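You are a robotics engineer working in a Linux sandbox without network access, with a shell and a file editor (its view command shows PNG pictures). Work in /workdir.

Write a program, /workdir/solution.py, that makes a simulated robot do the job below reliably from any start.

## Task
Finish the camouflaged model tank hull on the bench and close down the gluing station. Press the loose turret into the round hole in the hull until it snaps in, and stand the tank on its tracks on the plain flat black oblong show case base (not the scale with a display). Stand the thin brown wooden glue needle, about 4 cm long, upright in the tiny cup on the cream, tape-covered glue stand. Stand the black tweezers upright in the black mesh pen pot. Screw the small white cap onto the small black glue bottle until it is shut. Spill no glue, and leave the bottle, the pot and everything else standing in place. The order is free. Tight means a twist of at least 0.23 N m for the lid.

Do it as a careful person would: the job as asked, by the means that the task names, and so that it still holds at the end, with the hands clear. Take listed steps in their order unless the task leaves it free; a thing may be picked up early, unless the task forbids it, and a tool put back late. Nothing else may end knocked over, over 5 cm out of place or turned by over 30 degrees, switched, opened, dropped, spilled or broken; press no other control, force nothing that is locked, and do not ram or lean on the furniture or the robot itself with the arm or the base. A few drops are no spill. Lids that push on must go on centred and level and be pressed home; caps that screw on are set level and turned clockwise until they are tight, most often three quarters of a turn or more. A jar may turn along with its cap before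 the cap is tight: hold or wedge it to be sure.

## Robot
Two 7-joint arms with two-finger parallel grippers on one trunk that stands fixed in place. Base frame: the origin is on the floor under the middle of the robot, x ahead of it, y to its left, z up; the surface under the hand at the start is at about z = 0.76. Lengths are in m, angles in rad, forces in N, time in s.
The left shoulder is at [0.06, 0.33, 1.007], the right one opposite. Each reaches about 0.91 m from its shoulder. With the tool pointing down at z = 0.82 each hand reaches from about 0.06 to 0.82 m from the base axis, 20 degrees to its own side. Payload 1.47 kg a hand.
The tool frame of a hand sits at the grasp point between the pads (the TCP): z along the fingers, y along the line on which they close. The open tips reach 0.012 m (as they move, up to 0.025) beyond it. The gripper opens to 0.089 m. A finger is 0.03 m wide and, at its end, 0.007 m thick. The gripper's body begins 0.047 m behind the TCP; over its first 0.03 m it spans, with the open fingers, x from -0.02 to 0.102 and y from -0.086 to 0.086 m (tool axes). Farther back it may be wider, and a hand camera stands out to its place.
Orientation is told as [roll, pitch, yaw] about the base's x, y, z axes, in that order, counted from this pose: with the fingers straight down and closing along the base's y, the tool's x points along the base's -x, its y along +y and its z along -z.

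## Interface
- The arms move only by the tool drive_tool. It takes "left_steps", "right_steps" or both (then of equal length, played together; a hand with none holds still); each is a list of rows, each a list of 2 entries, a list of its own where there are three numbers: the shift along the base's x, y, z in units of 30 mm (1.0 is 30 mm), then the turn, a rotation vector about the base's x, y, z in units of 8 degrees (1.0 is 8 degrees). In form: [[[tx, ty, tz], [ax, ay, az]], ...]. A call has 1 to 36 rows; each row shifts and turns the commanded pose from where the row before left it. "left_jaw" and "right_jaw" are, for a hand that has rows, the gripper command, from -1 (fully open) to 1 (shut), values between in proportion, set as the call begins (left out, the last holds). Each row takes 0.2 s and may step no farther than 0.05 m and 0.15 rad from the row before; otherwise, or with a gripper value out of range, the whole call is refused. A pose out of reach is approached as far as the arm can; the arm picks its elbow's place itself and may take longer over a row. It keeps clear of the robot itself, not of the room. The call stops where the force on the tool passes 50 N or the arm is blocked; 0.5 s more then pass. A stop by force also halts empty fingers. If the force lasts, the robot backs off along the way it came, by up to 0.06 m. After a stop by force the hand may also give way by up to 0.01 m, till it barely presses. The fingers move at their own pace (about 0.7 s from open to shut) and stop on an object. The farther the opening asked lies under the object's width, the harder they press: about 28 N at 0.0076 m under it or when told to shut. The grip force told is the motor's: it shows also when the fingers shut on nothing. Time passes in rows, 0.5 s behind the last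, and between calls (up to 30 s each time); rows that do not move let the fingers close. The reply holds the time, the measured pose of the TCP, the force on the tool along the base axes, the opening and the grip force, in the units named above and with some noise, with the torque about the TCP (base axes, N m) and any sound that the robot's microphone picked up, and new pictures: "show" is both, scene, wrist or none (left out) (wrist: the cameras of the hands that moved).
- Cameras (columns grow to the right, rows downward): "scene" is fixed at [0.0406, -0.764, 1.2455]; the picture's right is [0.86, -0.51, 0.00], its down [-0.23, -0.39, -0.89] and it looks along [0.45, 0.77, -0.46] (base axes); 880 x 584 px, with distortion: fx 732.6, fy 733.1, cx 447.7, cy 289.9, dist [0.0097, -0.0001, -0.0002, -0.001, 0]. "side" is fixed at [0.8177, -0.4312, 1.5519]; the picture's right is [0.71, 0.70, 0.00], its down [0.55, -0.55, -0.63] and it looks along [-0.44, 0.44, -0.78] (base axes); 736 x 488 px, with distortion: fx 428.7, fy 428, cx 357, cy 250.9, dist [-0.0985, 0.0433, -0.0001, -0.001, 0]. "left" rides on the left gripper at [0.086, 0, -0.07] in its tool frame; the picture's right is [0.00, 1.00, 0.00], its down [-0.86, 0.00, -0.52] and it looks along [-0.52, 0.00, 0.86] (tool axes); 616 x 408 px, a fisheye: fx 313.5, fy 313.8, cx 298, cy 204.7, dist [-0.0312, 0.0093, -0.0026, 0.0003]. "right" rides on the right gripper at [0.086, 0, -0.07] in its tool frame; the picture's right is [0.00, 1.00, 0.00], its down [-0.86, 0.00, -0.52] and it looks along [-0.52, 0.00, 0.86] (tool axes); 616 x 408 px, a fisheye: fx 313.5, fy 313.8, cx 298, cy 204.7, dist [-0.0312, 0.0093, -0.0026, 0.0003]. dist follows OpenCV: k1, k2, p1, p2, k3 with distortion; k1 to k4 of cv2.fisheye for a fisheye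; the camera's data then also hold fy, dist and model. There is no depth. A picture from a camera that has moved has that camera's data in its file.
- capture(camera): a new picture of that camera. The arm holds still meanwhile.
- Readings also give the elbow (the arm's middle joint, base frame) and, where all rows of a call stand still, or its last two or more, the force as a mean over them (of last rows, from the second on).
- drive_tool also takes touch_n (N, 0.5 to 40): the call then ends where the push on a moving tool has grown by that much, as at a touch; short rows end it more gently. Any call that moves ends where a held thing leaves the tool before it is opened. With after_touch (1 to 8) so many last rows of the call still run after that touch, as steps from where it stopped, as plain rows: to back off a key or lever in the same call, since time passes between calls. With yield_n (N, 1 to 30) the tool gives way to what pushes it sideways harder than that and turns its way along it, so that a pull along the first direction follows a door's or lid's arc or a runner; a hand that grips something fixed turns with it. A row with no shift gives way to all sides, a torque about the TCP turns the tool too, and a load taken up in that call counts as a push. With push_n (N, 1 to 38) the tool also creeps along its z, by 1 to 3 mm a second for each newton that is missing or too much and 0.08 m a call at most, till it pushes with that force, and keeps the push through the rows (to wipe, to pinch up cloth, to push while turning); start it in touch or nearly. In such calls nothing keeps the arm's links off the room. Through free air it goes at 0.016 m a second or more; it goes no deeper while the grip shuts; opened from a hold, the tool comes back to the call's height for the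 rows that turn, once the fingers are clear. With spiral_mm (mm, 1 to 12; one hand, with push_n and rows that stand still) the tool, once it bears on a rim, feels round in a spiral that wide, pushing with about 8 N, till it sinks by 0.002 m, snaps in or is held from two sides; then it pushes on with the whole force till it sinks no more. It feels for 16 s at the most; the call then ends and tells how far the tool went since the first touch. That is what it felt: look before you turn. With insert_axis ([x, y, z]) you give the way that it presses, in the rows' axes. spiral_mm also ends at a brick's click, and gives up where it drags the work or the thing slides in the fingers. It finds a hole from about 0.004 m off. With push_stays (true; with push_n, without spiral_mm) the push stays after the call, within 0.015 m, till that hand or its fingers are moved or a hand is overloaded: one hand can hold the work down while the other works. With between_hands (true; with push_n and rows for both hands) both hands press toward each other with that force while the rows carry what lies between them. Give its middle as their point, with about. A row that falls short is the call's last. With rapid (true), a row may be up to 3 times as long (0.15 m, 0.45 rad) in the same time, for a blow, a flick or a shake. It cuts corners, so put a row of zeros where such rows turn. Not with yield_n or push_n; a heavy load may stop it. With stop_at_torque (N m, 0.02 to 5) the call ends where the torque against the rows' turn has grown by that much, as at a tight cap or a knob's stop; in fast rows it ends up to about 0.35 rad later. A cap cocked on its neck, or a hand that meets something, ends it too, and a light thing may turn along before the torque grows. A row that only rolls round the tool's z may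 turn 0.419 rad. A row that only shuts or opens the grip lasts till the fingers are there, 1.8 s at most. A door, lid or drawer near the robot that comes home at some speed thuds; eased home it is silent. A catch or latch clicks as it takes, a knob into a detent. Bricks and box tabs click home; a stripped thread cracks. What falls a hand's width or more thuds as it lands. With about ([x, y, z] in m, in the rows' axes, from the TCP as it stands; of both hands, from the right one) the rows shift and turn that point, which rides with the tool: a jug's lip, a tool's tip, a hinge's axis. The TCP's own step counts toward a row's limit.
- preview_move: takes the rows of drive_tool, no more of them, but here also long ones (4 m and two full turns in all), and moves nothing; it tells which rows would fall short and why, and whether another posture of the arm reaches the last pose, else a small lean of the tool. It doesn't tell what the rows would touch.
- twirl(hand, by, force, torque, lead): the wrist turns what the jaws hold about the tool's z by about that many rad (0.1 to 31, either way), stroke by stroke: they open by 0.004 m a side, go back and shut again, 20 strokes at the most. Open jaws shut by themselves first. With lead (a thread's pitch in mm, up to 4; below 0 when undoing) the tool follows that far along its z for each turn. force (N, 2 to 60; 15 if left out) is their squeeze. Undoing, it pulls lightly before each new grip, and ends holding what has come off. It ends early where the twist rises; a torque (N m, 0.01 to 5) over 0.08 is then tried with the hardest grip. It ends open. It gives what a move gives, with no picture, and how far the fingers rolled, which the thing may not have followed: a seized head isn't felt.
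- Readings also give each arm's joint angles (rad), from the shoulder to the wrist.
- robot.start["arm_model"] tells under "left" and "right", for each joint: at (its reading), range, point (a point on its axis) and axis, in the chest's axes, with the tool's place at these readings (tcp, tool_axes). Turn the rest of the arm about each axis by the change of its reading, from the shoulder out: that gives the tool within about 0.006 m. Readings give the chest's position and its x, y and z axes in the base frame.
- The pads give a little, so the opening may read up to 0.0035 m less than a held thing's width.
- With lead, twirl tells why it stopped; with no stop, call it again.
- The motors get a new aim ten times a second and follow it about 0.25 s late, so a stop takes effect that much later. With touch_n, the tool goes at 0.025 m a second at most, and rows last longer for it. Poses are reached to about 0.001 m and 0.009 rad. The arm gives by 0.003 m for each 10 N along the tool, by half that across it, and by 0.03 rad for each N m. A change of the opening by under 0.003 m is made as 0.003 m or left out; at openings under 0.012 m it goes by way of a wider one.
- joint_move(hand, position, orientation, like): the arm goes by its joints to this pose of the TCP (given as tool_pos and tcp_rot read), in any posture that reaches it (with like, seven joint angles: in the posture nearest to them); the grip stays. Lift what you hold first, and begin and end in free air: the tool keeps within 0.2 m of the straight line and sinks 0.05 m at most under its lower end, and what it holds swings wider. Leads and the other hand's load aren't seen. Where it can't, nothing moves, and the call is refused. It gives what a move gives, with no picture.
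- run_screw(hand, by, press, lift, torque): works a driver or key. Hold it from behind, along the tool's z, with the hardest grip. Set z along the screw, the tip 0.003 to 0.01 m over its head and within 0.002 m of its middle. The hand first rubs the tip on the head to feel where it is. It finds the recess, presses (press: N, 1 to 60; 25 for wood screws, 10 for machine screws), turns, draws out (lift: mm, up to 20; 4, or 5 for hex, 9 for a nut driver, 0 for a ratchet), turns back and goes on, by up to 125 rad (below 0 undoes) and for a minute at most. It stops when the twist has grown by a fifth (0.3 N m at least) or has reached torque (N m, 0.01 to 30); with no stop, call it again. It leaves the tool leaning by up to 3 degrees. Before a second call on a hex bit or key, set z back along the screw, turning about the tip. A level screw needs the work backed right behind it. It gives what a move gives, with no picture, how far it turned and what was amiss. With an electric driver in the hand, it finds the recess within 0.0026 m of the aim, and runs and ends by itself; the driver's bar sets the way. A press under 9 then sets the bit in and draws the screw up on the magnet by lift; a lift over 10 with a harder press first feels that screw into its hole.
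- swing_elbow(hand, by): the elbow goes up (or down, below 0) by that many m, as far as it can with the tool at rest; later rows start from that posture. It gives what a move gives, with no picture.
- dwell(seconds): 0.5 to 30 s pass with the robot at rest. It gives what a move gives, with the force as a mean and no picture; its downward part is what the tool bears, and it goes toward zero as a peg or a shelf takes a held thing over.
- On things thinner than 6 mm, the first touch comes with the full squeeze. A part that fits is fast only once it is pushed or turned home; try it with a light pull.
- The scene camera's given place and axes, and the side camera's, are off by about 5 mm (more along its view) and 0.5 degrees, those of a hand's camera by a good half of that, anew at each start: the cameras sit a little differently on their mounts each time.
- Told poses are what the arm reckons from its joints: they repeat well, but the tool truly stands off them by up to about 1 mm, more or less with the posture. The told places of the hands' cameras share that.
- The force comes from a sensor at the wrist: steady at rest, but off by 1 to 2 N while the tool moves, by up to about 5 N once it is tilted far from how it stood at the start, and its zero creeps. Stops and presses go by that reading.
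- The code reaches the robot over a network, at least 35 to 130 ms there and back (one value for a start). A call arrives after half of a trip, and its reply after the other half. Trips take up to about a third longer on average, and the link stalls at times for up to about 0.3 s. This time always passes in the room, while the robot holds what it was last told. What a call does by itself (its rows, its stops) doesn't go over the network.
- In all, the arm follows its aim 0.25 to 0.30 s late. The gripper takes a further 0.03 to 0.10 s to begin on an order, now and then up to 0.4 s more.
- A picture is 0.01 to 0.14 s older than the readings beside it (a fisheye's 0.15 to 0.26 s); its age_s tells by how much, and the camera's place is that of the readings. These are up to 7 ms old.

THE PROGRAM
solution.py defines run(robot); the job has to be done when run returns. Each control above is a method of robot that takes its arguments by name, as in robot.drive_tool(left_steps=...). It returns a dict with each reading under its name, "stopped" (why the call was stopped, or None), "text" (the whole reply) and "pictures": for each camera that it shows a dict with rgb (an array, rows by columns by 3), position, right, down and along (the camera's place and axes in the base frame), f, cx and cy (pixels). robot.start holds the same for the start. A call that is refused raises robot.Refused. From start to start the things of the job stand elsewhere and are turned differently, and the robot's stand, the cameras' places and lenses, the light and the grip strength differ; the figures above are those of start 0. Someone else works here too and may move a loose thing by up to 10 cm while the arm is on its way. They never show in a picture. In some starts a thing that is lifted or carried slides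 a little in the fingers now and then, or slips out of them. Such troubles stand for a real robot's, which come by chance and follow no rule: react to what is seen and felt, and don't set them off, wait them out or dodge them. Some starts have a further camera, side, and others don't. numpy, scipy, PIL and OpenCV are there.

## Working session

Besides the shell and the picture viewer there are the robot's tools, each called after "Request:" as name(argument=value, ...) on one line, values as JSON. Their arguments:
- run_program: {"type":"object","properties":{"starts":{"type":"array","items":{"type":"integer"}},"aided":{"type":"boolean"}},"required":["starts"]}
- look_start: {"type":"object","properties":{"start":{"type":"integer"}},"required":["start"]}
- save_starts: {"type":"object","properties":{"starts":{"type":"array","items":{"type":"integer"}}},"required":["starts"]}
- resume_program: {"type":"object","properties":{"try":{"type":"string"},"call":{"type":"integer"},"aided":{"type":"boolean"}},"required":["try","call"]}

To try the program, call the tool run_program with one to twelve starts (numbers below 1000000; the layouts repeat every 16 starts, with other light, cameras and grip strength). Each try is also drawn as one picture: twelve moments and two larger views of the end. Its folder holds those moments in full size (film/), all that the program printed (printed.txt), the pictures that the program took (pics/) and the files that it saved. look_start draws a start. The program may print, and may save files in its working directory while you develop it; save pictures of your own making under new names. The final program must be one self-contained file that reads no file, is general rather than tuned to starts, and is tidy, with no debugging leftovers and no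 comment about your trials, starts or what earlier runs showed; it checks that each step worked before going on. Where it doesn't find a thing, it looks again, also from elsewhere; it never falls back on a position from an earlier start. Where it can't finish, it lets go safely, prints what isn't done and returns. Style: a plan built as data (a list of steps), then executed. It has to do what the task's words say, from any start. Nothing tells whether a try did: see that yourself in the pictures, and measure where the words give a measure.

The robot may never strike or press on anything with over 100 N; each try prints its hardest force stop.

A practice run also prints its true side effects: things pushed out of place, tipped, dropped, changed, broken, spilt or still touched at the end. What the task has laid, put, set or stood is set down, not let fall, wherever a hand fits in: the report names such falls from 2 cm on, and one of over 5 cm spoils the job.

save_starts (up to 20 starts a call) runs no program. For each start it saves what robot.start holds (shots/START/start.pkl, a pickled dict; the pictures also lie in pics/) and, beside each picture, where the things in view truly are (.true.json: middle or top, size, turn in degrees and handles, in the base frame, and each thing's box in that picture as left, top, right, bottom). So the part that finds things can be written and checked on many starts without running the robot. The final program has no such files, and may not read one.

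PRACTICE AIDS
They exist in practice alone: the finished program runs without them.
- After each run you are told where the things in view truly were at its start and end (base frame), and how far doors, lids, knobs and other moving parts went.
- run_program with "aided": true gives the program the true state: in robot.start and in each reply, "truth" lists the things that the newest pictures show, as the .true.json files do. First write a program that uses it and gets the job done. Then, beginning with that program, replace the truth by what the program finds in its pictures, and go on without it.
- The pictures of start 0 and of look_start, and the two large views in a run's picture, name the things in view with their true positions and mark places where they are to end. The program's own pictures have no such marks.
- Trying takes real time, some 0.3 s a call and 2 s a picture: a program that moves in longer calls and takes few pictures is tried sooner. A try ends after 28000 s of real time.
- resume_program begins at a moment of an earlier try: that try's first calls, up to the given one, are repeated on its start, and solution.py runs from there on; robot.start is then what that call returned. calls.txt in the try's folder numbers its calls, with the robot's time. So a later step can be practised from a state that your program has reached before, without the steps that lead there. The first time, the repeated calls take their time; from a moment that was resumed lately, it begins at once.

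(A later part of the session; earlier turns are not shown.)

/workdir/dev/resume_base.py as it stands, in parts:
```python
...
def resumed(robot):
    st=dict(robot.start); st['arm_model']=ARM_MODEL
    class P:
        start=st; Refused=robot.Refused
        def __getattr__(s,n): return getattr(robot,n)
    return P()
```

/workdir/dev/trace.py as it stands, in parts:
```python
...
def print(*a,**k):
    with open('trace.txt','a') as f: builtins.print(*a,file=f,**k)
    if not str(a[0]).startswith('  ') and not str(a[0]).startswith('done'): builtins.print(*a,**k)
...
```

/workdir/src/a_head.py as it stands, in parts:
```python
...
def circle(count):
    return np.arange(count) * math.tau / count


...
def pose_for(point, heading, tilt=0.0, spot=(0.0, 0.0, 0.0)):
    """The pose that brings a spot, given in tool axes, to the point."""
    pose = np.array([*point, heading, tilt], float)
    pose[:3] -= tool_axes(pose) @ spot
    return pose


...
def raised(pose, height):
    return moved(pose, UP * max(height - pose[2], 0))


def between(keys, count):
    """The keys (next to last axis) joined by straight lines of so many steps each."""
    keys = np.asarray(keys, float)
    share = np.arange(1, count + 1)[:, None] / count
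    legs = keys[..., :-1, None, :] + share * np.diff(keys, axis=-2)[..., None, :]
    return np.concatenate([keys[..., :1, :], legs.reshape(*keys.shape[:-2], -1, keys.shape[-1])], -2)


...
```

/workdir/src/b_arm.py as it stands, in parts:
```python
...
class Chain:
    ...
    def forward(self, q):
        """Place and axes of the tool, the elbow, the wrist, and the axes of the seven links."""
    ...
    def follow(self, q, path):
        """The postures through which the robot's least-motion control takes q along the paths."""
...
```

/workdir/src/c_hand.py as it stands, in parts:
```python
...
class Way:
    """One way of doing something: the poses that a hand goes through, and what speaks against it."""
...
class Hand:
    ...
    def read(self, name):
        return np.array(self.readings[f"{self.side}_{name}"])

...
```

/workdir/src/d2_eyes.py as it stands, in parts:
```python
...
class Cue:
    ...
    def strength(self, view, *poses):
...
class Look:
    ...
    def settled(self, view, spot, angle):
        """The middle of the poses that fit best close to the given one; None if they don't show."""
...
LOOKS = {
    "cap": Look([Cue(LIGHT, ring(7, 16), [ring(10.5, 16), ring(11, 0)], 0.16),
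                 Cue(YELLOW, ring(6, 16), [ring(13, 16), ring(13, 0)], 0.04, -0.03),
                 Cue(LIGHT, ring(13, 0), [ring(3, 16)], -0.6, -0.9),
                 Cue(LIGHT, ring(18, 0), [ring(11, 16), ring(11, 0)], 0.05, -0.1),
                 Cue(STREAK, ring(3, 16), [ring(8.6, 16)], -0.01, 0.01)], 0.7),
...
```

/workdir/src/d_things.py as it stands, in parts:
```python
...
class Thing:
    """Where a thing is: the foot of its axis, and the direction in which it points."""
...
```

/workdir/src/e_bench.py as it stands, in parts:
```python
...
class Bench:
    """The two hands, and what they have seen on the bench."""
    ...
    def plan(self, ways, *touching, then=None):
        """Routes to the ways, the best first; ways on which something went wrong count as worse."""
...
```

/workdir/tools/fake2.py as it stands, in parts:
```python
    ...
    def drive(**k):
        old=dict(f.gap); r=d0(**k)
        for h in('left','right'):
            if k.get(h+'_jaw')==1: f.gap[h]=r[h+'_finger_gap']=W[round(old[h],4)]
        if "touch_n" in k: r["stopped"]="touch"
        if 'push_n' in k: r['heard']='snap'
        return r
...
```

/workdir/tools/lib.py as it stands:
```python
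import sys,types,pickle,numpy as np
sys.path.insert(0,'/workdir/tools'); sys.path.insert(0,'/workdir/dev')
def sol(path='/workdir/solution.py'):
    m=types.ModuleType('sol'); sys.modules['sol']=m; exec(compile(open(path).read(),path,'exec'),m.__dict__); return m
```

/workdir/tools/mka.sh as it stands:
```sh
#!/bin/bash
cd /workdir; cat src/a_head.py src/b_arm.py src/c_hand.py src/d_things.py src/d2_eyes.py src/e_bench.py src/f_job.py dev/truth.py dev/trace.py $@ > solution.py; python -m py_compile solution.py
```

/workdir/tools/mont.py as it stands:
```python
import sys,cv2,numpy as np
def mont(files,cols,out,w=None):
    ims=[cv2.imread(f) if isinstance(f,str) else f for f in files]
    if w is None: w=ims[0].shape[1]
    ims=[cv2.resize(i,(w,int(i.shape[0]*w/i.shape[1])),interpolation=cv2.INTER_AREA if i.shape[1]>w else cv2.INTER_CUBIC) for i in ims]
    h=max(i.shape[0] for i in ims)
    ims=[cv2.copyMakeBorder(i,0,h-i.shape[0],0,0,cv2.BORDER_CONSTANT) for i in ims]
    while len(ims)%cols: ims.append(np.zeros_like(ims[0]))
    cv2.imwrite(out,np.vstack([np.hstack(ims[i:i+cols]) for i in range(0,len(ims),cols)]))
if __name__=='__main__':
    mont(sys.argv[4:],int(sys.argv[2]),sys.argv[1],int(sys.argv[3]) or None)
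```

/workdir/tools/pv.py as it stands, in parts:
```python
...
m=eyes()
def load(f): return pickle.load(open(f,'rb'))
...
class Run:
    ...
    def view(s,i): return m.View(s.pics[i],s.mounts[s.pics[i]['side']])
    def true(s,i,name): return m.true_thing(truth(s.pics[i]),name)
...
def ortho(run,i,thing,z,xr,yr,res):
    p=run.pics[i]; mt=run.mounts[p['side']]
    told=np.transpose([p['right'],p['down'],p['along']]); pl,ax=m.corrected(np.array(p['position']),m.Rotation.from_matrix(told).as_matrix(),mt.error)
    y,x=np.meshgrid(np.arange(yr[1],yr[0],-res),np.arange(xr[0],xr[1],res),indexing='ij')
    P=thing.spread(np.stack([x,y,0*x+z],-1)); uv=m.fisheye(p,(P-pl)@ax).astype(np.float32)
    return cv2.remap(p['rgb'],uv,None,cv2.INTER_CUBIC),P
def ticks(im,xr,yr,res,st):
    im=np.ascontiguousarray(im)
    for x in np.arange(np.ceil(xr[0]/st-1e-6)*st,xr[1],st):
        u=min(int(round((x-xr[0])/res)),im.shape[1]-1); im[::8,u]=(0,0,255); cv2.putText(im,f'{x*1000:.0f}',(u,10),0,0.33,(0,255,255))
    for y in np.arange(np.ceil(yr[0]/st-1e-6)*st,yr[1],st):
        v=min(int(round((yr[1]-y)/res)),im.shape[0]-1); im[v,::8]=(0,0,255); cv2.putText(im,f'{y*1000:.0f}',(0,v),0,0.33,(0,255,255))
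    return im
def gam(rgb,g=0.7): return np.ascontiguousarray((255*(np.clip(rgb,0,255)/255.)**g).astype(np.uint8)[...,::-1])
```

```bash
cd /workdir && head -75 runs/037_start23/trace.txt | cut -c1-170 | grep -v "reach ()"; echo =====; head -60 runs/037_start22/trace.txt | cut -c1-170| grep -v "reach ()\|found"
```

```text
   found curing box 1.00 [ 0.4983 -0.3697] 172 err [ 3.3 -4.7] -8.0
   found bottle 0.67 [ 0.4525 -0.162 ] 0 err [-1.5 -2. ] 0.0
   found pot 0.62 [ 0.6261 -0.1856] 0 err [ 0.1 -0.6] 0.0
   found case 0.93 [0.2799 0.2361] -5 err [-2.1 -5.9] -179.5
   found hull 0.90 [0.3729 0.1303] 12 err [-1.6  1.6] 1.1
   found cup 0.92 [ 0.3316 -0.0417] 0 err [-1.5 -0.4] 0.0
   found turret 0.89 [0.6104 0.2661] -179 err [-0.6 -1.4] 0.0
   found cap 0.80 [ 0.482 -0.221] 0 err [ 2. -1.] 0.0
   found tweezers 0.78 [ 0.2248 -0.1208] 82 err [-2.2  1.2] 0.1
   found needle 0.91 [0.2603 0.1251] -2 err [-1.5  0.1] -1.5
   reach ('cap',) right [ 0.482  -0.259   0.8561] [90. 31.] ->  cost 0.4 cpu 0.3 t 76
   located [10] cap 1.00 [ 0.4815 -0.2209] 0 err [ 1.5 -0.9] 0.0
   reach ('bottle',) right [ 0.4525 -0.2     0.8261] [90. 31.] ->  cost 0.0 cpu 0.1 t 85
   located [11] bottle 0.96 [ 0.4543 -0.1602] 0 err [ 0.3 -0.2] 0.0
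   reach ('cap',) right [ 0.4815 -0.2589  0.8561] [90. 31.] -> [ 0.4815 -0.2209  0.7892] [90.  0.] cost 0.4 cpu 0.4 t 88
   located [12] cap 1.00 [ 0.4808 -0.2205] 0 err [ 0.8 -0.5] 0.0
   touch False [ 0.4818 -0.2211  0.7897] [90. -0.] aim z 0.7892 F [0.2 0.  0.2] gap 0.0328
   shut right 0.0171 [ 0.4819 -0.221   0.7899] [90. -0.] F [0.2 0.  0.6]
   reach ('bottle',) right [ 0.4554 -0.1607  0.8829] [90. -0.] -> [ 0.4554 -0.1607  0.8549] [-105.   -0.] cost 0.0 cpu 0.2 t 97
   touch True [ 0.4539 -0.16    0.8535] [90. -1.] aim z 0.8429 F [ 0.3 -0.3  0.4] gap 0.0171
   touch True [ 0.4555 -0.161   0.8534] [90. -0.] aim z 0.8429 F [0.2 0.  0.5] gap 0.0171
   touch True [ 0.455  -0.1602  0.8536] [90. -0.] aim z 0.8429 F [ 0.2 -0.1  0.5] gap 0.0171
   touch True [ 0.4564 -0.1605  0.8534] [90. -0.] aim z 0.8429 F [ 0.2 -0.1  0. ] gap 0.0171
   touch True [ 0.4538 -0.1621  0.8534] [90. -0.] aim z 0.8429 F [ 0.2 -0.2  0.6] gap 0.0171
   touch True [ 0.4558 -0.1617  0.8535] [90. -0.] aim z 0.8429 F [ 0.4 -0.1  0.7] gap 0.0171
   touch True [ 0.4538 -0.16    0.8535] [90. -0.] aim z 0.8429 F [ 0.1 -0.2  0.7] gap 0.0171
   touch True [ 0.4562 -0.1589  0.8535] [90. -0.] aim z 0.8429 F [0.1 0.  0.6] gap 0.0171
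   touch True [ 0.4567 -0.1618  0.8536] [90. -0.] aim z 0.8429 F [0.1 0.1 0.4] gap 0.0171
   touch True [ 0.4557 -0.1636  0.8536] [90. -0.] aim z 0.8429 F [0.2 0.1 0.1] gap 0.0171
   touch True [ 0.4541 -0.1587  0.8534] [90. -0.] aim z 0.8429 F [ 0.1 -0.1 -0.1] gap 0.0171
   touch True [ 0.4546 -0.1617  0.8535] [90. -0.] aim z 0.8429 F [ 0.2 -0.1  0.3] gap 0.0171
   touch True [ 0.4562 -0.1608  0.8537] [90. -0.] aim z 0.8429 F [ 0.2 -0.1  0.1] gap 0.0171
   touch True [ 0.4591 -0.1603  0.8535] [90. -0.] aim z 0.8429 F [ 0.3 -0.1  0.7] gap 0.0171
   touch True [ 0.4576 -0.1601  0.8536] [90. -0.] aim z 0.8429 F [-0.1 -0.2  0.5] gap 0.0171
   touch True [ 0.4516 -0.1603  0.8535] [90. -0.] aim z 0.8429 F [ 0.1 -0.1  0.3] gap 0.0171
   touch True [ 0.4542 -0.1612  0.8537] [90. -0.] aim z 0.8429 F [ 0.  -0.2  0.6] gap 0.0171
   touch True [ 0.4556 -0.1592  0.8534] [90. -0.] aim z 0.8429 F [ 0.1 -0.3  0.3] gap 0.0171
   touch True [ 0.4541 -0.1633  0.8535] [90. -0.] aim z 0.8429 F [ 0.  -0.1  0.1] gap 0.0171
   touch True [ 0.4572 -0.1621  0.8534] [90. -0.] aim z 0.8429 F [ 0.1 -0.1  0.3] gap 0.0171
   touch True [ 0.4532 -0.1621  0.8535] [90. -0.] aim z 0.8429 F [0.1 0.  0.3] gap 0.0171
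   touch True [ 0.4534 -0.1597  0.8534] [90. -0.] aim z 0.8429 F [ 0.2 -0.1  0.5] gap 0.0171
   touch True [ 0.4549 -0.1571  0.8536] [90. -0.] aim z 0.8429 F [ 0.  -0.2  0.6] gap 0.0171
   touch True [ 0.457  -0.159   0.8535] [90. -0.] aim z 0.8429 F [ 0.2 -0.3  0.4] gap 0.0171
   touch True [ 0.4537 -0.1602  0.8534] [90. -0.] aim z 0.8429 F [-0.1  0.1  1. ] gap 0.0171
   touch True [ 0.4581 -0.1632  0.8536] [90. -0.] aim z 0.8429 F [0.1 0.  0.6] gap 0.0171
   touch True [ 0.4581 -0.162   0.8533] [90. -0.] aim z 0.8429 F [0.  0.  0.7] gap 0.0171
   touch True [ 0.4566 -0.1573  0.8535] [90. -0.] aim z 0.8429 F [-0.1 -0.2  0.3] gap 0.0171
   touch True [ 0.4525 -0.1607  0.8535] [90. -0.] aim z 0.8429 F [0.  0.  0.1] gap 0.0171
setback, set the cap on the bottle: the cap would not go in
could not put the cap back: the right hand was stopped in row 9 (right hand): the force on the tool passed its limit at 50 N (the readings are from after the stop); the c
      [13 t=194] lens glue bottle: [0.454, -0.16, 0.796] 66.0 -> [0.48, -0.221, 0.796] 66.0 tilt 0
      [18 t=214] lid: [0.48, -0.22, 0.768] -90.0 -> [0.48, -0.221, 0.831] -90.0 tilt 0
=====
   reach ('cap',) right [ 0.4934 -0.1673  0.8261] [ 0. 31.] ->  cost 0.0 cpu 0.3 t 77
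   located [10] cap 1.00 [ 0.5301 -0.1697] 0 err [0.1 0.3] 0.0
   reach ('bottle',) right [ 0.4102 -0.2053  0.8261] [270.  31.] ->  cost 0.0 cpu 0.1 t 89
   located [11] bottle 1.00 [ 0.4102 -0.243 ] 0 err [ 0.2 -0. ] 0.0
   reach ('cap',) right [ 0.4972 -0.1507  0.8261] [330.  31.] -> [ 0.5301 -0.1697  0.7892] [330.   0.] cost 0.0 cpu 0.6 t 93
   located [12] cap 1.00 [ 0.5305 -0.1695] 0 err [0.5 0.5] 0.0
   touch False [ 0.5309 -0.1682  0.7887] [-30.   0.] aim z 0.7892 F [-0.1  0.  -0.1] gap 0.0328
   shut right 0.0176 [ 0.5309 -0.1682  0.7887] [-30.   0.] F [ 0.   0.1 -0.1]
   reach ('bottle',) right [ 0.409  -0.2427  0.8817] [60.  0.] -> [ 0.409  -0.2427  0.8537] [-135.    0.] cost 0.0 cpu 0.2 t 105
   touch True [ 0.4063 -0.2385  0.8619] [60.  0.] aim z 0.8417 F [ 0.1 -0.1  0. ] gap 0.0176
   touch True [ 0.4099 -0.2418  0.8618] [60.  0.] aim z 0.8417 F [0.1 0.  0.1] gap 0.0176
   touch True [ 0.4073 -0.2443  0.8616] [60.  0.] aim z 0.8417 F [0.3 0.  0.3] gap 0.0176
   touch True [ 0.409  -0.2416  0.8616] [60.  0.] aim z 0.8417 F [ 0.2 -0.1  0.4] gap 0.0176
   touch True [ 0.4086 -0.2435  0.8617] [60.  0.] aim z 0.8417 F [ 0.2 -0.3  0.6] gap 0.0176
   touch True [ 0.4094 -0.2436  0.8521] [60.  0.] aim z 0.8417 F [-0.1  0.   0.7] gap 0.0176
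   press '' [ 0.4122 -0.2431  0.8499] [-135.   -0.] F [0.3 0.3 9.5]
      [13 t=134] lens glue bottle: [0.41, -0.243, 0.796] -116.0 -> [0.413, -0.243, 0.796] -124.0 tilt 0
      [13 t=134] lid: [0.53, -0.17, 0.768] -90.0 -> [0.413, -0.243, 0.829] 166.0 tilt 0
   located [13] capped bottle [0.43] None
   located [14] capped bottle [0.34] None
   located [15] capped bottle [0.52] None
setback, set the cap on the bottle: no capped bottle is to be seen
```

```bash
cd /workdir && grep -h "press 'snap'" runs/037_*/trace.txt runs/035_start1[0-5]/trace.txt; for s in 25 21 22; do echo == $s; grep -n "left the tool" runs/037_start$s/calls.txt | head -3 | cut -c1-200; done; ls runs/037_start25 | grep -v pkl; head -3 runs/037_start25/calls.txt | cut -c1-300; awk '{ if ($0 ~ / 38[0-9]\.| 39[0-2]\./) print }' runs/037_start25/calls.txt | cut -c1-220 | head -20
```

```text
   press 'snap' [0.3944 0.0491 0.8078] [-5.  1.] F [-1.5  1.4 14.6]
   press 'snap' [0.3701 0.1265 0.808 ] [-177.    0.] F [-3.   2.9 14.7]
   press 'snap' [0.4121 0.0983 0.8082] [109.   0.] F [-1.8  1.  13.4]
   press 'snap' [0.3926 0.0995 0.8092] [-5.  1.] F [ 2.6 -0.5  4.8]
   press 'snap' [0.5126 0.1747 0.811 ] [98.  1.] F [-3.2  2.2 16.8]
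   press 'snap' [0.376  0.1271 0.8073] [-170.    0.] F [-3.2  2.5 14.7]
   press 'snap' [0.4369 0.1041 0.8082] [-34.   1.] F [-1.3  0.4 11.6]
   press 'snap' [0.4162 0.0679 0.8068] [82. -1.] F [ 4.5 -1.1 13.2]
   press 'snap' [0.3324 0.1522 0.8066] [-105.    1.] F [-2.5  1.4  9.1]
   press 'snap' [0.3287 0.0889 0.8075] [-79.   0.] F [-0.8  1.6  9.9]
   press 'snap' [0.3456 0.0494 0.8089] [-5. -0.] F [-1.2  1.1 10.6]
   press 'snap' [0.3956 0.1448 0.8102] [-89.   1.] F [ 0.3 -1.2  7.2]
   press 'snap' [0.4379 0.1676 0.807 ] [71.  0.] F [ 4.4 -1.5 10.3]
   press 'snap' [0.4229 0.0861 0.8078] [11.  1.] F [-1.  -0.5 10.8]
== 25
== 21
== 22
calls.txt
film
film.png
pics
printed.txt
solution.py
trace.txt
1 0.2 s preview_move
2 2.8 s drive_tool
3 2.9 s preview_move
232 380.6 s drive_tool
233 380.6 s capture
234 382.0 s drive_tool
235 383.6 s drive_tool
236 386.0 s drive_tool
237 387.5 s drive_tool
238 387.6 s preview_move
239 389.2 s drive_tool
240 390.2 s drive_tool
241 391.2 s drive_tool
242 391.3 s preview_move
```

```bash
cd /workdir && grep -n -B12 -A6 "tweezers slipped" runs/037_start22/trace.txt | cut -c1-170; grep -n -B8 -A3 -m1 "end of its reach" runs/037_start22/trace.txt | cut -c1-250; grep "tweezers:" runs/037_start22/trace.txt
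```

```text
158-   found cap 0.63 [0.4965 0.1965] 0 err [ 83.5 439.5] 0.0
159-setback, set the cap on the bottle: nowhere to be seen: cap
160-   reach ('tweezers',) right [ 0.2469 -0.0432  0.8261] [315.  31.] ->  cost 0.0 cpu 0.2 t 509
161-   located [91] tweezers 0.83 [ 0.2759 -0.0702] 82 err [-1.1  1.8] -0.0
162-   reach () right [ 0.3  -0.44  1.12] [135.  31.] ->  cost 0.0 cpu 0.2 t 520
163-   reach ('pot',) left [ 0.6598 -0.1442  0.8711] [315.  31.] ->  cost 0.5 cpu 0.1 t 530
164-   located [92] pot 1.00 [ 0.6871 -0.1731] 0 err [ 0.1 -0.1] 0.0
165-   reach ('tweezers',) left [ 0.2706 -0.1078  0.8261] [82. 31.] -> [ 0.2694 -0.1165  0.7877] [82. 12.] cost 0.0 cpu 1.8 t 540
166-   located [93] tweezers 0.96 [ 0.2751 -0.0709] 82 err [-1.9  1.1] -0.1
167-   touch True [ 0.2686 -0.1167  0.7886] [82. 12.] aim z 0.7837 F [0.2 1.7 0.3] gap 0.0196
168-   shut left 0.0033 [ 0.268  -0.1174  0.7885] [82. 12.] F [ 0.3  1.7 -0.5]
169-   reach ('pot',) left [ 0.687  -0.1741  0.9975] [120. -66.] -> [ 0.6925 -0.1836  0.8835] [120. -66.] cost 0.0 cpu 0.2 t 553
170:setback, stand the tweezers in the pen pot: the tweezers slipped out of the fingers
171-   reach () left [0.3  0.44 1.12] [270.  31.] ->  cost 0.0 cpu 0.1 t 571
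172-   reach () left [0.348  0.31   0.9761] [180.  31.] ->  cost 0.0 cpu 0.1 t 577
173-      [94 t=577] black tweezers: [0.277, -0.072, 0.764] 82.0 -> [0.701, -0.192, 0.831] 120.0 tilt 73
174-   reach () left [0.49   0.498  0.9761] [270.  31.] ->  cost 0.0 cpu 0.1 t 581
175-   reach () left [0.6    0.348  0.9761] [270.  31.] ->  cost 0.0 cpu 0.1 t 584
176-   reach () left [0.58   0.138  0.9761] [270.  31.] ->  cost 0.0 cpu 0.1 t 587
212-   reach () right [ 0.49   -0.498   0.9761] [90. 31.] ->  cost 0.0 cpu 0.1 t 709
213-   reach () right [ 0.6    -0.348   0.9761] [90. 31.] ->  cost 0.0 cpu 0.1 t 712
214-   reach () right [ 0.58   -0.138   0.9761] [90. 31.] ->  cost 0.0 cpu 0.1 t 714
215-   reach () right [ 0.3369 -0.1269  0.9761] [135.  31.] ->  cost 0.0 cpu 0.1 t 718
216-   reach () right [ 0.3  -0.44  1.12] [90. 31.] ->  cost 0.0 cpu 0.1 t 722
217-   found tweezers 0.26 [0.6237 0.351 ] 178
218-   reach ('tweezers',) left [0.6506 0.3779 0.8261] [225.  31.] ->  cost 0.0 cpu 0.2 t 732
219-   located [126] tweezers [] None
220:setback, stand the tweezers in the pen pot: the left arm was at the end of its reach
221-setback on standing clear: the left arm was at the end of its reach
222-setback, stand the needle in the glue cup: the left arm was at the end of its reach
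223-setback on standing clear: the left arm was at the end of its reach
      [94 t=577] black tweezers: [0.277, -0.072, 0.764] 82.0 -> [0.701, -0.192, 0.831] 120.0 tilt 73
```

```bash
cd /workdir && cat dev/resume_base.py && cat > /tmp/x.py <<'E'

def run(robot):
    readings=dict(robot.start); import json
    robot.start.setdefault('arm_model',ARM); robot.start.setdefault('chest position',[0,0,1.007])
    b=Bench(robot); h=b.hands[0]
    def show(rep,tag):
        T={t['name']:t for t in rep.get('truth') or [] if 'centre' in t}
        builtins.print(tag,rep.get('stopped'),rep.get('heard'),np.round(h.place,4),h.gap,h.read('wrist_force'),[(k,T[k]['centre'],T[k]['tilt']) for k in('model turret','model tank hull') if k in T])
    for k in range(8):
        rep=h.drive([[0,0,0.003,0,0,0]]*2+[[0]*6]*2,show='wrist'); show(rep,k)
E
python - <<'E'
import pickle
s=pickle.load(open('/workdir/shots/0/start.pkl','rb'))
open('/workdir/dev/arm.py','w').write('\nARM=%r\n'%s['arm_model'])
E
tools/mka.sh dev/arm.py /tmp/x.py
```

```text
ARM_MODEL={'left': {'at': [0.66846, -0.35971, -0.27925, 2.19213, -0.10088, 1.29783, -2.70823], 'range': [[-3.05433, 3.05433], [-2.02458, 2.05949], [-3.05433, 3.05433], [-0.05236, 3.15905], [-3.05433, 3.05433], [-1.65806, 3.10669], [-3.05433, 3.05433]], 'point': [[0.06, 0.33, 0.0], [0.06, 0.33, 0.0], [-0.021, 0.3939, 0.2742], [0.0251, 0.376, 0.292], [0.3466, 0.2358, 0.2739], [0.3466, 0.2358, 0.2739], [0.4155, 0.2039, 0.1769]], 'axis': [[0.0, 0.0, -1.0], [0.6197, 0.7848, 0.0], [0.2763, -0.2182, -0.936], [0.3932, 0.9143, -0.0971], [-0.8739, 0.4044, 0.2697], [0.42, 0.9075, -0.0001], [0.0001, 0.0, 1.0]], 'slides': [False, False, False, False, False, False, False], 'tcp': [0.4155, 0.2039, 0.0271], 'tool_axes': [[-1.0, 0.0, 0.0001], [0.0, 1.0, 0.0], [-0.0001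, 0.0, -1.0]]}, 'right': {'at': [1.05558, -0.36565, -0.37158, 2.02615, -0.13073, 1.46136, -2.42199], 'range': [[-3.05433, 3.05433], [-2.02458, 2.05949], [-3.05433, 3.05433], [-0.05236, 3.15905], [-3.05433, 3.05433], [-1.65806, 3.10669], [-3.05433, 3.05433]], 'point': [[0.06, -0.33, 0.0], [0.06, -0.33, 0.0], [0.0084, -0.4212, 0.2736], [0.0475, -0.3908, 0.2911], [0.3162, -0.168, 0.3293], [0.3162, -0.168, 0.3293], [0.3731, -0.118, 0.2321]], 'axis': [[0.0, 0.0, 1.0], [-0.8702, 0.4927, 0.0], [-0.1762, -0.3112, 0.9339], [-0.6437, 0.7541, 0.1299], [0.7463, 0.6562, -0.1115], [-0.6603, 0.751, 0.0003], [-0.0019, -0.0012, -1.0]], 'slides': [False, False, False, False, False, False, False], 'tcp': [0.3728, -0.1181, 0.0823], 'tool_axes': [[-1.0, -0.0017, 0.0019], [-0.0017, 1.0, -0.0012], [-0.0019, -0.0012, -1.0]]}}
def resumed(robot):
    st=dict(robot.start); st['arm_model']=ARM_MODEL
    class P:
        start=st; Refused=robot.Refused
        def __getattr__(s,n): return getattr(robot,n)
    return P()
```

Request:
resume_program(try="037_start25", call=238, aided=true)

```text
start 25: the program ran to its end; ended at 399 s after 8 calls; force stops 0; side effects: none; picture: runs/038_start25/film.png
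truly, at the start (base frame, m): model tank hull middle [0.413, 0.074, 0.771], turned -10.0 degrees; case top [0.38, 0.22, 0.772], turned -90.0 degrees; glue needle middle [0.323, 0.125, 0.762], turned -90.0 degrees; glue cup top [0.381, -0.041, 0.779], turned -90.0 degrees; black tweezers middle [0.321, -0.26, 0.764], turned -177.0 degrees; pen pot top [0.696, -0.252, 0.764], turned -102.0 degrees; lens glue bottle middle [0.555, -0.163, 0.796], turned 74.0 degrees; curing box power switch middle [0.545, -0.365, 0.866], turned to 8.0 degrees (shut 8.0, open -8.0); model stowage box middle [0.455, 0.03, 0.761], turned 20.0 degrees; used foil sheet middle [0.41, -0.212, 0.76], its own corners [[0.359, -0.193, 0.76], [0.373, -0.251, 0.76], [0.46, -0.231, 0.76], [0.447, -0.172, 0.76]], 100% lying open; taped glue stand middle [0.377, -0.039, 0.779], turned -97.0 degrees; show case middle [0.38, 0.22, 0.766], turned -90.0 degrees; foil snippet middle [0.466, 0.008, 0.76], its own corners [[0.458, 0.017, 0.76], [0.456, 0.001, 0.76], [0.474, -0.001, 0.76], [0.476, 0.015, 0.76]], 100% lying open; model road wheel middle [0.426, -0.028, 0.762], turned -69.0 degrees; rolled tape scrap middle [0.412, -0.034, 0.762], turned 7.0 degrees; clear backing film middle [0.338, -0.196, 0.76], its own corners [[0.321, -0.174, 0.76], [0.334, -0.223, 0.76], [0.355, -0.217, 0.76], [0.342, -0.169, 0.76]], 100% lying open
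truly, at the end (base frame, m): model tank hull middle [0.418, 0.073, 0.771], turned -9.0 degrees; case top [0.38, 0.22, 0.772], turned -90.0 degrees; glue needle middle [0.379, -0.04, 0.795], turned -121.0 degrees; glue cup top [0.381, -0.041, 0.779], turned -90.0 degrees; black tweezers middle [0.722, -0.248, 0.833], turned 180.0 degrees; pen pot top [0.696, -0.252, 0.764], turned -102.0 degrees; lens glue bottle middle [0.557, -0.163, 0.796], turned 70.0 degrees; model turret middle [0.412, 0.046, 0.786], turned 4.0 degrees; model stowage box middle [0.455, 0.03, 0.761], turned 20.0 degrees; foil snippet middle [0.466, 0.008, 0.76], its own corners [[0.458, 0.017, 0.76], [0.456, 0.001, 0.76], [0.474, -0.001, 0.76], [0.476, 0.015, 0.76]], 100% lying open; foil snippet middle [0.465, -0.012, 0.76], its own corners [[0.455, -0.008, 0.76], [0.457, -0.02, 0.76], [0.475, -0.016, 0.76], [0.473, -0.004, 0.76]], 100% lying open; model road wheel middle [0.426, -0.028, 0.762], turned -69.0 degrees; rolled tape scrap middle [0.412, -0.034, 0.762], turned 7.0 degrees; taped glue stand middle [0.377, -0.039, 0.779], turned -97.0 degrees; foil offcut middle [0.508, 0.001, 0.76], its own corners [[0.48, 0.041, 0.76], [0.489, -0.043, 0.76], [0.533, -0.039, 0.76], [0.535, 0.047, 0.76]], 100% lying open; small parts tin middle [0.43, -0.066, 0.769], turned -90.0 degrees
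truly, parts that move: curing box power switch turns from 8 (shut) to -8 (open) degrees: 8 at the start, 8 to 8 on the way, 8 at the end; curing box start button slides from 0 (shut) to 4 (open) mm: -0 at the start, -0 to -0 on the way, -0 at the end; zero button slides from 0 (shut) to 4 (open) mm: -0 at the start, -0 to -0 on the way, -0 at the end; count button slides from 0 (shut) to 5 (open) mm: -0 at the start, -0 to -0 on the way, -0 at the end; black tweezers leaf turns from 0 (shut) to 2 (open) degrees: -0 at the start, -0 to -0 on the way, -0 at the end; curing box drawer slides from 0 (shut) to 150 (open) mm: 0 at the start, 0 to 0 on the way, 0 at the end; fume fan switch turns from 8 (shut) to -8 (open) degrees: 8 at the start, 8 to 8 on the way, 8 at the end; fan rotor turns from 0 (shut) to 360 (open) degrees: 0 at the start, 0 to 0 on the way, 0 at the end
0 None None [0.4167 0.0691 0.8145] 0.0356 [-0.2  0.3 -0.4] [('model turret', [0.413, 0.042, 0.791], 0), ('model tank hull', [0.418, 0.073, 0.771], 0)]
1 None None [0.4169 0.069  0.8209] 0.0356 [ 0.   0.5 -0.5] [('model turret', [0.414, 0.042, 0.797], 0), ('model tank hull', [0.418, 0.073, 0.771], 0)]
2 None None [0.4165 0.0692 0.8265] 0.0356 [ 0.1  0.5 -0.5] [('model turret', [0.413, 0.042, 0.803], 0), ('model tank hull', [0.418, 0.073, 0.771], 0)]
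3 None None [0.4165 0.0691 0.8328] 0.0356 [ 0.1  0.6 -0.4] [('model turret', [0.413, 0.042, 0.809], 0), ('model tank hull', [0.418, 0.073, 0.771], 0)]
4 None None [0.4168 0.069  0.8388] 0.0356 [ 0.   0.3 -0.4] [('model turret', [0.414, 0.042, 0.815], 0), ('model tank hull', [0.418, 0.073, 0.771], 0)]
5 stopped in row 4 (left hand): the held thing left the tool; the commanded pose is now the measured one None [0.4172 0.0688 0.8453] 0.0056 [ 0.1  0.2 -0.3] [('model turret', [0.412, 0.046, 0.786], 17), ('model tank hull', [0.418, 0.073, 0.771], 0)]
6 None None [0.4174 0.0688 0.851 ] 0.0 [ 0.2  0.5 -0.1] [('model turret', [0.412, 0.046, 0.786], 17), ('model tank hull', [0.418, 0.073, 0.771], 0)]
7 None None [0.4173 0.0687 0.8579] 0.0 [-0.3  0.5 -0.4] [('model turret', [0.412, 0.046, 0.786], 17), ('model tank hull', [0.418, 0.073, 0.771], 0)]
```

```bash
cd /workdir && sed -n 205,224p runs/037_start25/calls.txt | tr '\n' ';'; cat > /tmp/x.py <<'E'

def run(robot):
    b=Bench(resumed(robot)); h=b.hands[0]
    def show(rep,tag):
        T={t['name']:t for t in rep.get('truth') or [] if 'centre' in t}
        builtins.print(tag,rep.get('stopped'),rep.get('heard'),np.round(h.place,4),np.round(h.read('tcp_rot'),3),h.gap,h.read('wrist_force'),h.read('moment'),[(T[k]['centre'],T[k]['foot_top_z'],T[k]['tilt']) for k in('model turret','model tank hull') if k in T])
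    show(h.drive([[0]*6],show='wrist'),'start')
    rep=h.drive(np.zeros((12,6)),push_n=36,show='wrist'); show(rep,'press'); builtins.print(rep['text'][:600])
    show(h.drive([[0]*6],show='wrist'),'still')
    show(h.drive([[0, 0, 0.0003 * max(h.read("wrist_force")[2] - 3, 0), 0, 0, 0]],show='wrist'),'ease')
    for k in range(3):
        rep=h.drive([[0,0,0.003,0,0,0]]*1+[[0]*6]*2,show='wrist'); show(rep,k)
E
tools/mka.sh dev/resume_base.py /tmp/x.py
```

```text
205 341.9 s drive_tool;206 343.4 s drive_tool;207 344.5 s drive_tool;208 346.0 s drive_tool;209 349.0 s drive_tool;210 349.8 s drive_tool;211 350.6 s drive_tool;212 352.5 s drive_tool;213 353.5 s drive_tool;214 354.3 s drive_tool;215 355.5 s drive_tool;216 355.8 s preview_move;217 358.1 s drive_tool;218 358.2 s capture;219 360.1 s drive_tool;220 362.5 s joint_move;221 364.2 s joint_move;222 365.8 s drive_tool;223 365.9 s preview_move;224 370.1 s drive_tool;
```

Request:
resume_program(try="037_start25", call=208, aided=true)

```text
start 25: the program ran to its end; ended at 355 s after 7 calls; force stops 0; side effects: turret is still touched; picture: runs/039_start25/film.png
truly, at the start (base frame, m): model tank hull middle [0.413, 0.074, 0.771], turned -10.0 degrees; case top [0.38, 0.22, 0.772], turned -90.0 degrees; glue needle middle [0.323, 0.125, 0.762], turned -90.0 degrees; glue cup top [0.381, -0.041, 0.779], turned -90.0 degrees; black tweezers middle [0.321, -0.26, 0.764], turned -177.0 degrees; pen pot top [0.696, -0.252, 0.764], turned -102.0 degrees; lens glue bottle middle [0.555, -0.163, 0.796], turned 74.0 degrees; curing box power switch middle [0.545, -0.365, 0.866], turned to 8.0 degrees (shut 8.0, open -8.0); model stowage box middle [0.455, 0.03, 0.761], turned 20.0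 degrees; used foil sheet middle [0.41, -0.212, 0.76], its own corners [[0.359, -0.193, 0.76], [0.373, -0.251, 0.76], [0.46, -0.231, 0.76], [0.447, -0.172, 0.76]], 100% lying open; taped glue stand middle [0.377, -0.039, 0.779], turned -97.0 degrees; show case middle [0.38, 0.22, 0.766], turned -90.0 degrees; foil snippet middle [0.466, 0.008, 0.76], its own corners [[0.458, 0.017, 0.76], [0.456, 0.001, 0.76], [0.474, -0.001, 0.76], [0.476, 0.015, 0.76]], 100% lying open; model road wheel middle [0.426, -0.028, 0.762], turned -69.0 degrees; rolled tape scrap middle [0.412, -0.034, 0.762], turned 7.0 degrees; clear backing film middle [0.338, -0.196, 0.76], its own corners [[0.321, -0.174, 0.76], [0.334, -0.223, 0.76], [0.355, -0.217, 0.76], [0.342, -0.169, 0.76]], 100% lying open
truly, at the end (base frame, m): model tank hull middle [0.412, 0.074, 0.771], turned -10.0 degrees; case top [0.38, 0.22, 0.772], turned -90.0 degrees; glue needle middle [0.379, -0.04, 0.795], turned -121.0 degrees; glue cup top [0.381, -0.041, 0.779], turned -90.0 degrees; black tweezers middle [0.722, -0.248, 0.833], turned 180.0 degrees; pen pot top [0.696, -0.252, 0.764], turned -102.0 degrees; lens glue bottle middle [0.557, -0.163, 0.796], turned 70.0 degrees; model turret middle [0.408, 0.045, 0.787], turned -8.0 degrees; model stowage box middle [0.455, 0.03, 0.761], turned 20.0 degrees; foil snippet middle [0.466, 0.008, 0.76], its own corners [[0.458, 0.017, 0.76], [0.456, 0.001, 0.76], [0.474, -0.001, 0.76], [0.476, 0.015, 0.76]], 100% lying open; model road wheel middle [0.426, -0.028, 0.762], turned -69.0 degrees; foil snippet middle [0.465, -0.012, 0.76], its own corners [[0.455, -0.008, 0.76], [0.457, -0.02, 0.76], [0.475, -0.016, 0.76], [0.473, -0.004, 0.76]], 100% lying open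; rolled tape scrap middle [0.412, -0.034, 0.762], turned 7.0 degrees; taped glue stand middle [0.377, -0.039, 0.779], turned -97.0 degrees; foil offcut middle [0.508, 0.001, 0.76], its own corners [[0.48, 0.041, 0.76], [0.489, -0.043, 0.76], [0.533, -0.039, 0.76], [0.535, 0.047, 0.76]], 100% lying open; small parts tin middle [0.43, -0.066, 0.769], turned -90.0 degrees
truly, parts that move: curing box power switch turns from 8 (shut) to -8 (open) degrees: 8 at the start, 8 to 8 on the way, 8 at the end; curing box start button slides from 0 (shut) to 4 (open) mm: -0 at the start, -0 to -0 on the way, -0 at the end; zero button slides from 0 (shut) to 4 (open) mm: -0 at the start, -0 to -0 on the way, -0 at the end; count button slides from 0 (shut) to 5 (open) mm: -0 at the start, -0 to -0 on the way, -0 at the end; black tweezers leaf turns from 0 (shut) to 2 (open) degrees: -0 at the start, -0 to -0 on the way, -0 at the end; curing box drawer slides from 0 (shut) to 150 (open) mm: 0 at the start, 0 to 0 on the way, 0 at the end; fume fan switch turns from 8 (shut) to -8 (open) degrees: 8 at the start, 8 to 8 on the way, 8 at the end; fan rotor turns from 0 (shut) to 360 (open) degrees: 0 at the start, 0 to 0 on the way, 0 at the end
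start None None [0.4113 0.0696 0.8095] [ 0.003 -0.002 -1.728] 0.0356 [ 0.   0.3 -0.1] [-0.03  0.01  0.03] [([0.408, 0.045, 0.792], [0.775, 0.809], 8), ([0.412, 0.074, 0.771], [0.76, 0.782], 0)]
press None snap [0.4175 0.0673 0.8064] [ 0.015 -0.005 -1.721] 0.0356 [-2.5  1.1 36. ] [0.27 0.11 0.05] [([0.415, 0.042, 0.785], [0.774, 0.796], 3), ([0.419, 0.072, 0.771], [0.76, 0.782], 0)]
time_s: 349.8
left_tool_pos: [0.4175, 0.0673, 0.8064]
left_tcp_rot: [0.015, -0.005, -1.721]
left_wrist_force: [-2.5, 1.1, 36.0]
left_mean force: [-2.48, 1.09, 30.17]
left_moment: [0.27, 0.11, 0.05]
left_finger_gap: 0.0356
left_gripper_force: 28.2
left_joint angles: [1.902, 0.62, -1.293, 2.292, 0.843, 0.841, 1.456]
left_elbow: [0.049, 0.1419, 1.2369]
right_tool_pos: [0.2997, -0.4404, 1.1197]
right_tcp_rot: [-0.002, 0.541, 0.78]
right_wrist_force: [0.4, -0.1, -0.1]
right_mean force: [0.37, -0.13, -0.08]
right_moment: [0.01, 0.07, -0.03]
right_finger_gap: 0.0888
right_gripper_force: 0.1
right_joi
still None None [0.4175 0.0673 0.8064] [ 0.015 -0.005 -1.721] 0.0356 [-2.4  1.  36.1] [0.27 0.15 0.07] [([0.415, 0.042, 0.785], [0.774, 0.796], 3), ([0.419, 0.072, 0.771], [0.76, 0.782], 0)]
ease None pop [0.4158 0.0683 0.8063] [ 0.012 -0.002 -1.724] 0.0356 [ 3.7 -0.5 12.7] [ 0.19 -0.09  0.05] [([0.413, 0.043, 0.785], [0.774, 0.795], 2), ([0.417, 0.073, 0.771], [0.76, 0.782], 0)]
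0 None None [0.4137 0.069  0.8063] [ 1.00e-02 -1.00e-03 -1.73e+00] 0.0356 [ 2.3 -0.2  7.4] [ 0.1  -0.12 -0.03] [([0.411, 0.044, 0.785], [0.774, 0.795], 2), ([0.415, 0.073, 0.771], [0.76, 0.782], 0)]
1 None None [0.4118 0.0697 0.8064] [ 0.005 -0.003 -1.73 ] 0.0356 [ 1.3 -0.1  2.4] [ 0.01 -0.04  0.01] [([0.409, 0.044, 0.785], [0.774, 0.795], 2), ([0.414, 0.074, 0.771], [0.76, 0.782], 0)]
2 None None [0.4109 0.0697 0.8084] [ 0.002 -0.003 -1.729] 0.0356 [-0.1  0.4 -0.3] [-0.05  0.01  0.02] [([0.408, 0.045, 0.787], [0.776, 0.797], 2), ([0.412, 0.074, 0.771], [0.76, 0.782], 0)]
```

```bash
cd /workdir && export OMP_NUM_THREADS=1 && grep -h "located.*capped\|located.*filled\|located.*base" runs/037_start*/trace.txt | awk '{print $3,$4,$5,$6,$7}' | cut -c1-24 | tr '\n' ';'; python - <<'E'
import sys; sys.path.insert(0,'/workdir/tools')
from pv import *
ims=[]; L=m.LOOKS['capped bottle']
for p,idx in (('037_start22',(13,14,15)),('037_start18',(13,14,15))):
    r=Run('runs/'+p)
    for i in idx:
        t=r.true(i,'bottle'); v=r.view(i); s=L.settled(v,t.spot,0)
        print(p,i,round(s.score,2),round(abs(s.spot-t.spot)*1e3,1),np.round([q.strength(v,np.array([s.spot]),np.array([s.angle]),L.foot)[0] for q in L.cues],2),np.round(r.pics[i]['position'],3))
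        xr,yr=(-.025,.025),(-.025,.025); ims.append(ticks(gam(ortho(r,i,t,0.044,xr,yr,.00025)[0]),xr,yr,.00025,.01)[:199,:199])
cv2.imwrite('view/a.png',np.hstack(ims))
p=r=Run('runs/037_start22').pics[126]; print(p['state']['left_joint angles'],p['state']['left_tool_pos'],p['state']['left_tcp_rot'])
E
grep -n -A12 "setback, set the cap on the bottle: the left" runs/037_start22/trace.txt | cut -c1-200 | head -5; grep -n -B3 "done: stand the needle" runs/037_start22/trace.txt | cut -c1-200; sed -n 217,240p runs/037_start22/trace.txt | cut -c1-200
```

```text
capped bottle 0.99 [0.49;capped bottle 1.00 [0.49;capped bottle 1.00 [0.49;filled pot 1.00 [ 0.6057;filled cup 1.00 [ 0.3762;tank on its base 0.94;capped bottle 1.00 [ 0.4;capped bottle 1.00 [ 0.4;capped bottle [0.47] Non;capped bottle 1.00 [ 0.4;filled pot 1.00 [ 0.6512;filled cup 1.00 [ 0.3237;tank on its base 1.00;capped bottle 1.00 [ 0.5;capped bottle 1.00 [ 0.5;capped bottle 0.96 [ 0.5;filled pot 1.00 [ 0.6374;filled cup 1.00 [ 0.3767;tank on its base 1.00;capped bottle [0.55] Non;capped bottle 0.86 [ 0.4;capped bottle 1.00 [ 0.4;capped bottle 1.00 [ 0.4;filled pot 1.00 [ 0.639;filled cup 1.00 [0.3762 ;capped bottle [0.43] Non;capped bottle [0.34] Non;capped bottle [0.52] Non;filled cup 1.00 [0.3746 ;tank on its base 1.00;filled pot 0.99 [ 0.6261;filled cup 1.00 [ 0.326;tank on its base 1.00;capped bottle 1.00 [ 0.5;capped bottle 1.00 [ 0.5;capped bottle 1.00 [ 0.5;filled pot 1.00 [ 0.6829;filled cup 1.00 [ 0.3764;tank on its base 1.00;capped bottle 1.00 [ 0.5;capped bottle 1.00 [ 0.5;capped bottle 0.97 [ 0.5;filled pot 1.00 [ 0.6976;filled cup 1.00 [ 0.3754;037_start22 13 0.43 0.9 [0.86 0.69 0.73] [ 0.412 -0.242  0.929]
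037_start22 14 0.34 1.7 [0.81 0.61 0.68] [ 0.411 -0.243  0.93 ]
037_start22 15 0.52 0.8 [0.88 0.71 0.83] [ 0.413 -0.242  0.93 ]
037_start18 13 1.0 0.7 [1. 1. 1.] [0.492 0.079 0.931]
037_start18 14 1.0 1.3 [1. 1. 1.] [0.492 0.079 0.98 ]
037_start18 15 1.0 0.9 [1. 1. 1.] [0.491 0.082 0.93 ]
[2.491, -1.339, -1.894, 0.853, -0.745, 1.812, -2.171] [0.6504, 0.3777, 0.8261] [0.003, 0.543, 0.787]
230:setback, set the cap on the bottle: the left arm was at the end of its reach
231-   reach () left [0.3  0.44 1.12] [315.  31.] ->  cost 0.0 cpu 0.1 t 754
232-   reach ('cap',) left [0.5234 0.2234 0.8261] [225.  31.] ->  cost 0.0 cpu 0.3 t 758
233-      [127 t=758] model tank hull: [0.51, 0.209, 0.771] 6.0 -> [0.51, 0.178, 0.771] 7.0 tilt 0
234-   located [127] cap [0.19, 0.18] None
473-   reach () right [0.3449 0.0093 0.8451] [ 0. 31.] ->  cost 0.0 cpu 0.4 t 1995
474-      [285 t=1995] glue needle: [0.323, 0.175, 0.762] -90.0 -> [0.379, 0.009, 0.795] -80.0 tilt 24
475-   located [285] filled cup 1.00 [0.3746 0.0094] 0 err [-8.5  0.7] 0.0
476:done: stand the needle in the glue cup
   found tweezers 0.26 [0.6237 0.351 ] 178
   reach ('tweezers',) left [0.6506 0.3779 0.8261] [225.  31.] ->  cost 0.0 cpu 0.2 t 732
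   located [126] tweezers [] None
setback, stand the tweezers in the pen pot: the left arm was at the end of its reach
setback on standing clear: the left arm was at the end of its reach
setback, stand the needle in the glue cup: the left arm was at the end of its reach
setback on standing clear: the left arm was at the end of its reach
setback, stand the needle in the glue cup: the left arm was at the end of its reach
setback on standing clear: the left arm was at the end of its reach
setback, press the turret into the hull: the left arm was at the end of its reach
setback on standing clear: the left arm was at the end of its reach
setback, press the turret into the hull: the left arm was at the end of its reach
setback on standing clear: the left arm was at the end of its reach
setback, set the cap on the bottle: the left arm was at the end of its reach
   reach () left [0.3  0.44 1.12] [315.  31.] ->  cost 0.0 cpu 0.1 t 754
   reach ('cap',) left [0.5234 0.2234 0.8261] [225.  31.] ->  cost 0.0 cpu 0.3 t 758
      [127 t=758] model tank hull: [0.51, 0.209, 0.771] 6.0 -> [0.51, 0.178, 0.771] 7.0 tilt 0
   located [127] cap [0.19, 0.18] None
   reach () left [0.3  0.44 1.12] [315.  31.] ->  cost 0.0 cpu 0.2 t 763
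   reach () left [0.2831 0.2831 0.9761] [45. 31.] ->  cost 0.0 cpu 0.1 t 771
   reach () left [0.4631 0.4331 0.9761] [45. 31.] ->  cost 0.0 cpu 0.1 t 774
   reach () left [0.562  0.31   0.9761] [ 0. 31.] ->  cost 0.0 cpu 0.1 t 782
   reach () left [0.542  0.1    0.9761] [ 0. 31.] ->  cost 0.0 cpu 0.1 t 784
   reach () left [0.31   0.062  0.9761] [90. 31.] ->  cost 0.0 cpu 0.1 t 789
```

View /workdir/view/a.png

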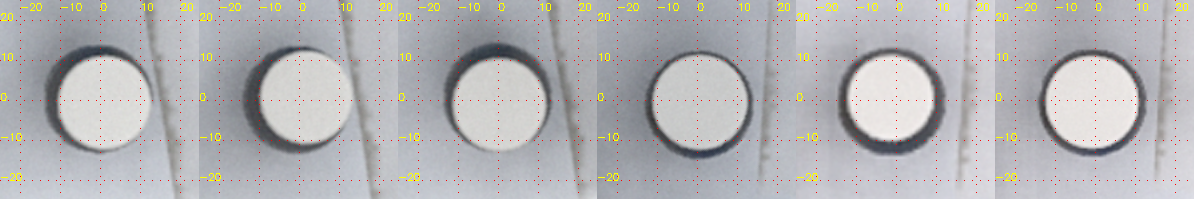

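```bash
cd /workdir && awk '$2>=731 && $2<=755' runs/037_start22/calls.txt | tr '\n' ';'; cat > /tmp/x.py <<'E'
import sys; sys.path.insert(0,'/workdir/tools')
from lib import *
m=sol(); np.set_printoptions(suppress=True,precision=3,linewidth=150)
p=pickle.load(open('runs/037_start22/126_v.pkl','rb')); st=dict(p['state']); st['arm_model']=m.ARM_MODEL
class R: start=st
b=m.Bench(R); h=b.hands[0]; b.things={'hull':m.Thing(np.array([0.51,0.2,0.76]),0)}
def elbow_inward(route): return 25 * max(0.39 - abs(h.chain.forward(route.trail[-1])[2][1]), 0)
rs=b.plan([m.Way(h,[m.pose_for(h.rest,a,m.LOOK_TILT)],h.gap) for a in m.circle(8)],then=elbow_inward)
for r in rs[:4]: print(r.cost,r.by_joints,np.array(r.keys),r.trail[::12])
print(h.chain.follow(h.joints,m.between([h.pose,m.raised(h.pose,1.0)],6)))
E
python /tmp/x.py
```

```text
538 731.6 s drive_tool;539 731.6 s capture;540 733.6 s drive_tool;541 734.7 s drive_tool;542 735.7 s drive_tool;543 736.7 s drive_tool;544 737.7 s drive_tool;545 738.8 s drive_tool;546 739.8 s drive_tool;547 740.7 s drive_tool;548 741.8 s drive_tool;549 742.6 s drive_tool;550 743.8 s drive_tool;551 745.4 s drive_tool;552 747.1 s joint_move;553 748.7 s joint_move;554 750.3 s joint_move;555 751.8 s joint_move;556 753.1 s joint_move;557 753.9 s drive_tool;558 754.3 s preview_move;2.1032499738563355 True [[0.3   0.44  1.12  3.927 0.541]
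 [0.3   0.44  1.12  3.927 0.541]] [[ 0.363 -0.383 -0.728  1.872  0.008  2.042 -2.62 ]
 [ 0.363 -0.383 -0.728  1.872  0.008  2.042 -2.62 ]]
2.1566597806229098 True [[0.3   0.44  1.12  3.927 0.541]
 [0.3   0.44  1.12  3.927 0.541]] [[ 1.034 -0.851 -0.991  1.856 -0.229  2.106 -2.109]
 [ 1.034 -0.851 -0.991  1.856 -0.229  2.106 -2.109]]
2.1592770630775138 True [[0.3   0.44  1.12  3.142 0.541]
 [0.3   0.44  1.12  3.142 0.541]] [[ 1.374 -0.896 -0.972  1.803 -0.467  2.35  -2.62 ]
 [ 1.374 -0.896 -0.972  1.803 -0.467  2.35  -2.62 ]]
2.23826447740763 True [[0.3   0.44  1.12  4.712 0.541]
 [0.3   0.44  1.12  4.712 0.541]] [[ 0.657 -0.982 -0.842  2.082 -0.134  1.79  -1.521]
 [ 0.657 -0.982 -0.842  2.082 -0.134  1.79  -1.521]]
(array([[ 2.487, -1.338, -1.891,  0.858, -0.743,  1.809, -2.171],
       [ 2.506, -1.304, -1.879,  0.813, -0.725,  1.863, -2.167],
       [ 2.54 , -1.273, -1.873,  0.742, -0.71 ,  1.925, -2.171],
       [ 2.601, -1.249, -1.878,  0.625, -0.701,  2.004, -2.186],
       [ 2.796, -1.257, -1.951,  0.28 , -0.71 ,  2.159, -2.275],
       [ 2.667, -1.166, -1.953,  0.509, -0.608,  2.111, -2.188],
       [ 2.894, -1.194, -2.059,  0.104, -0.614,  2.287, -2.299]]), np.float64(0.08401353472038715))
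```

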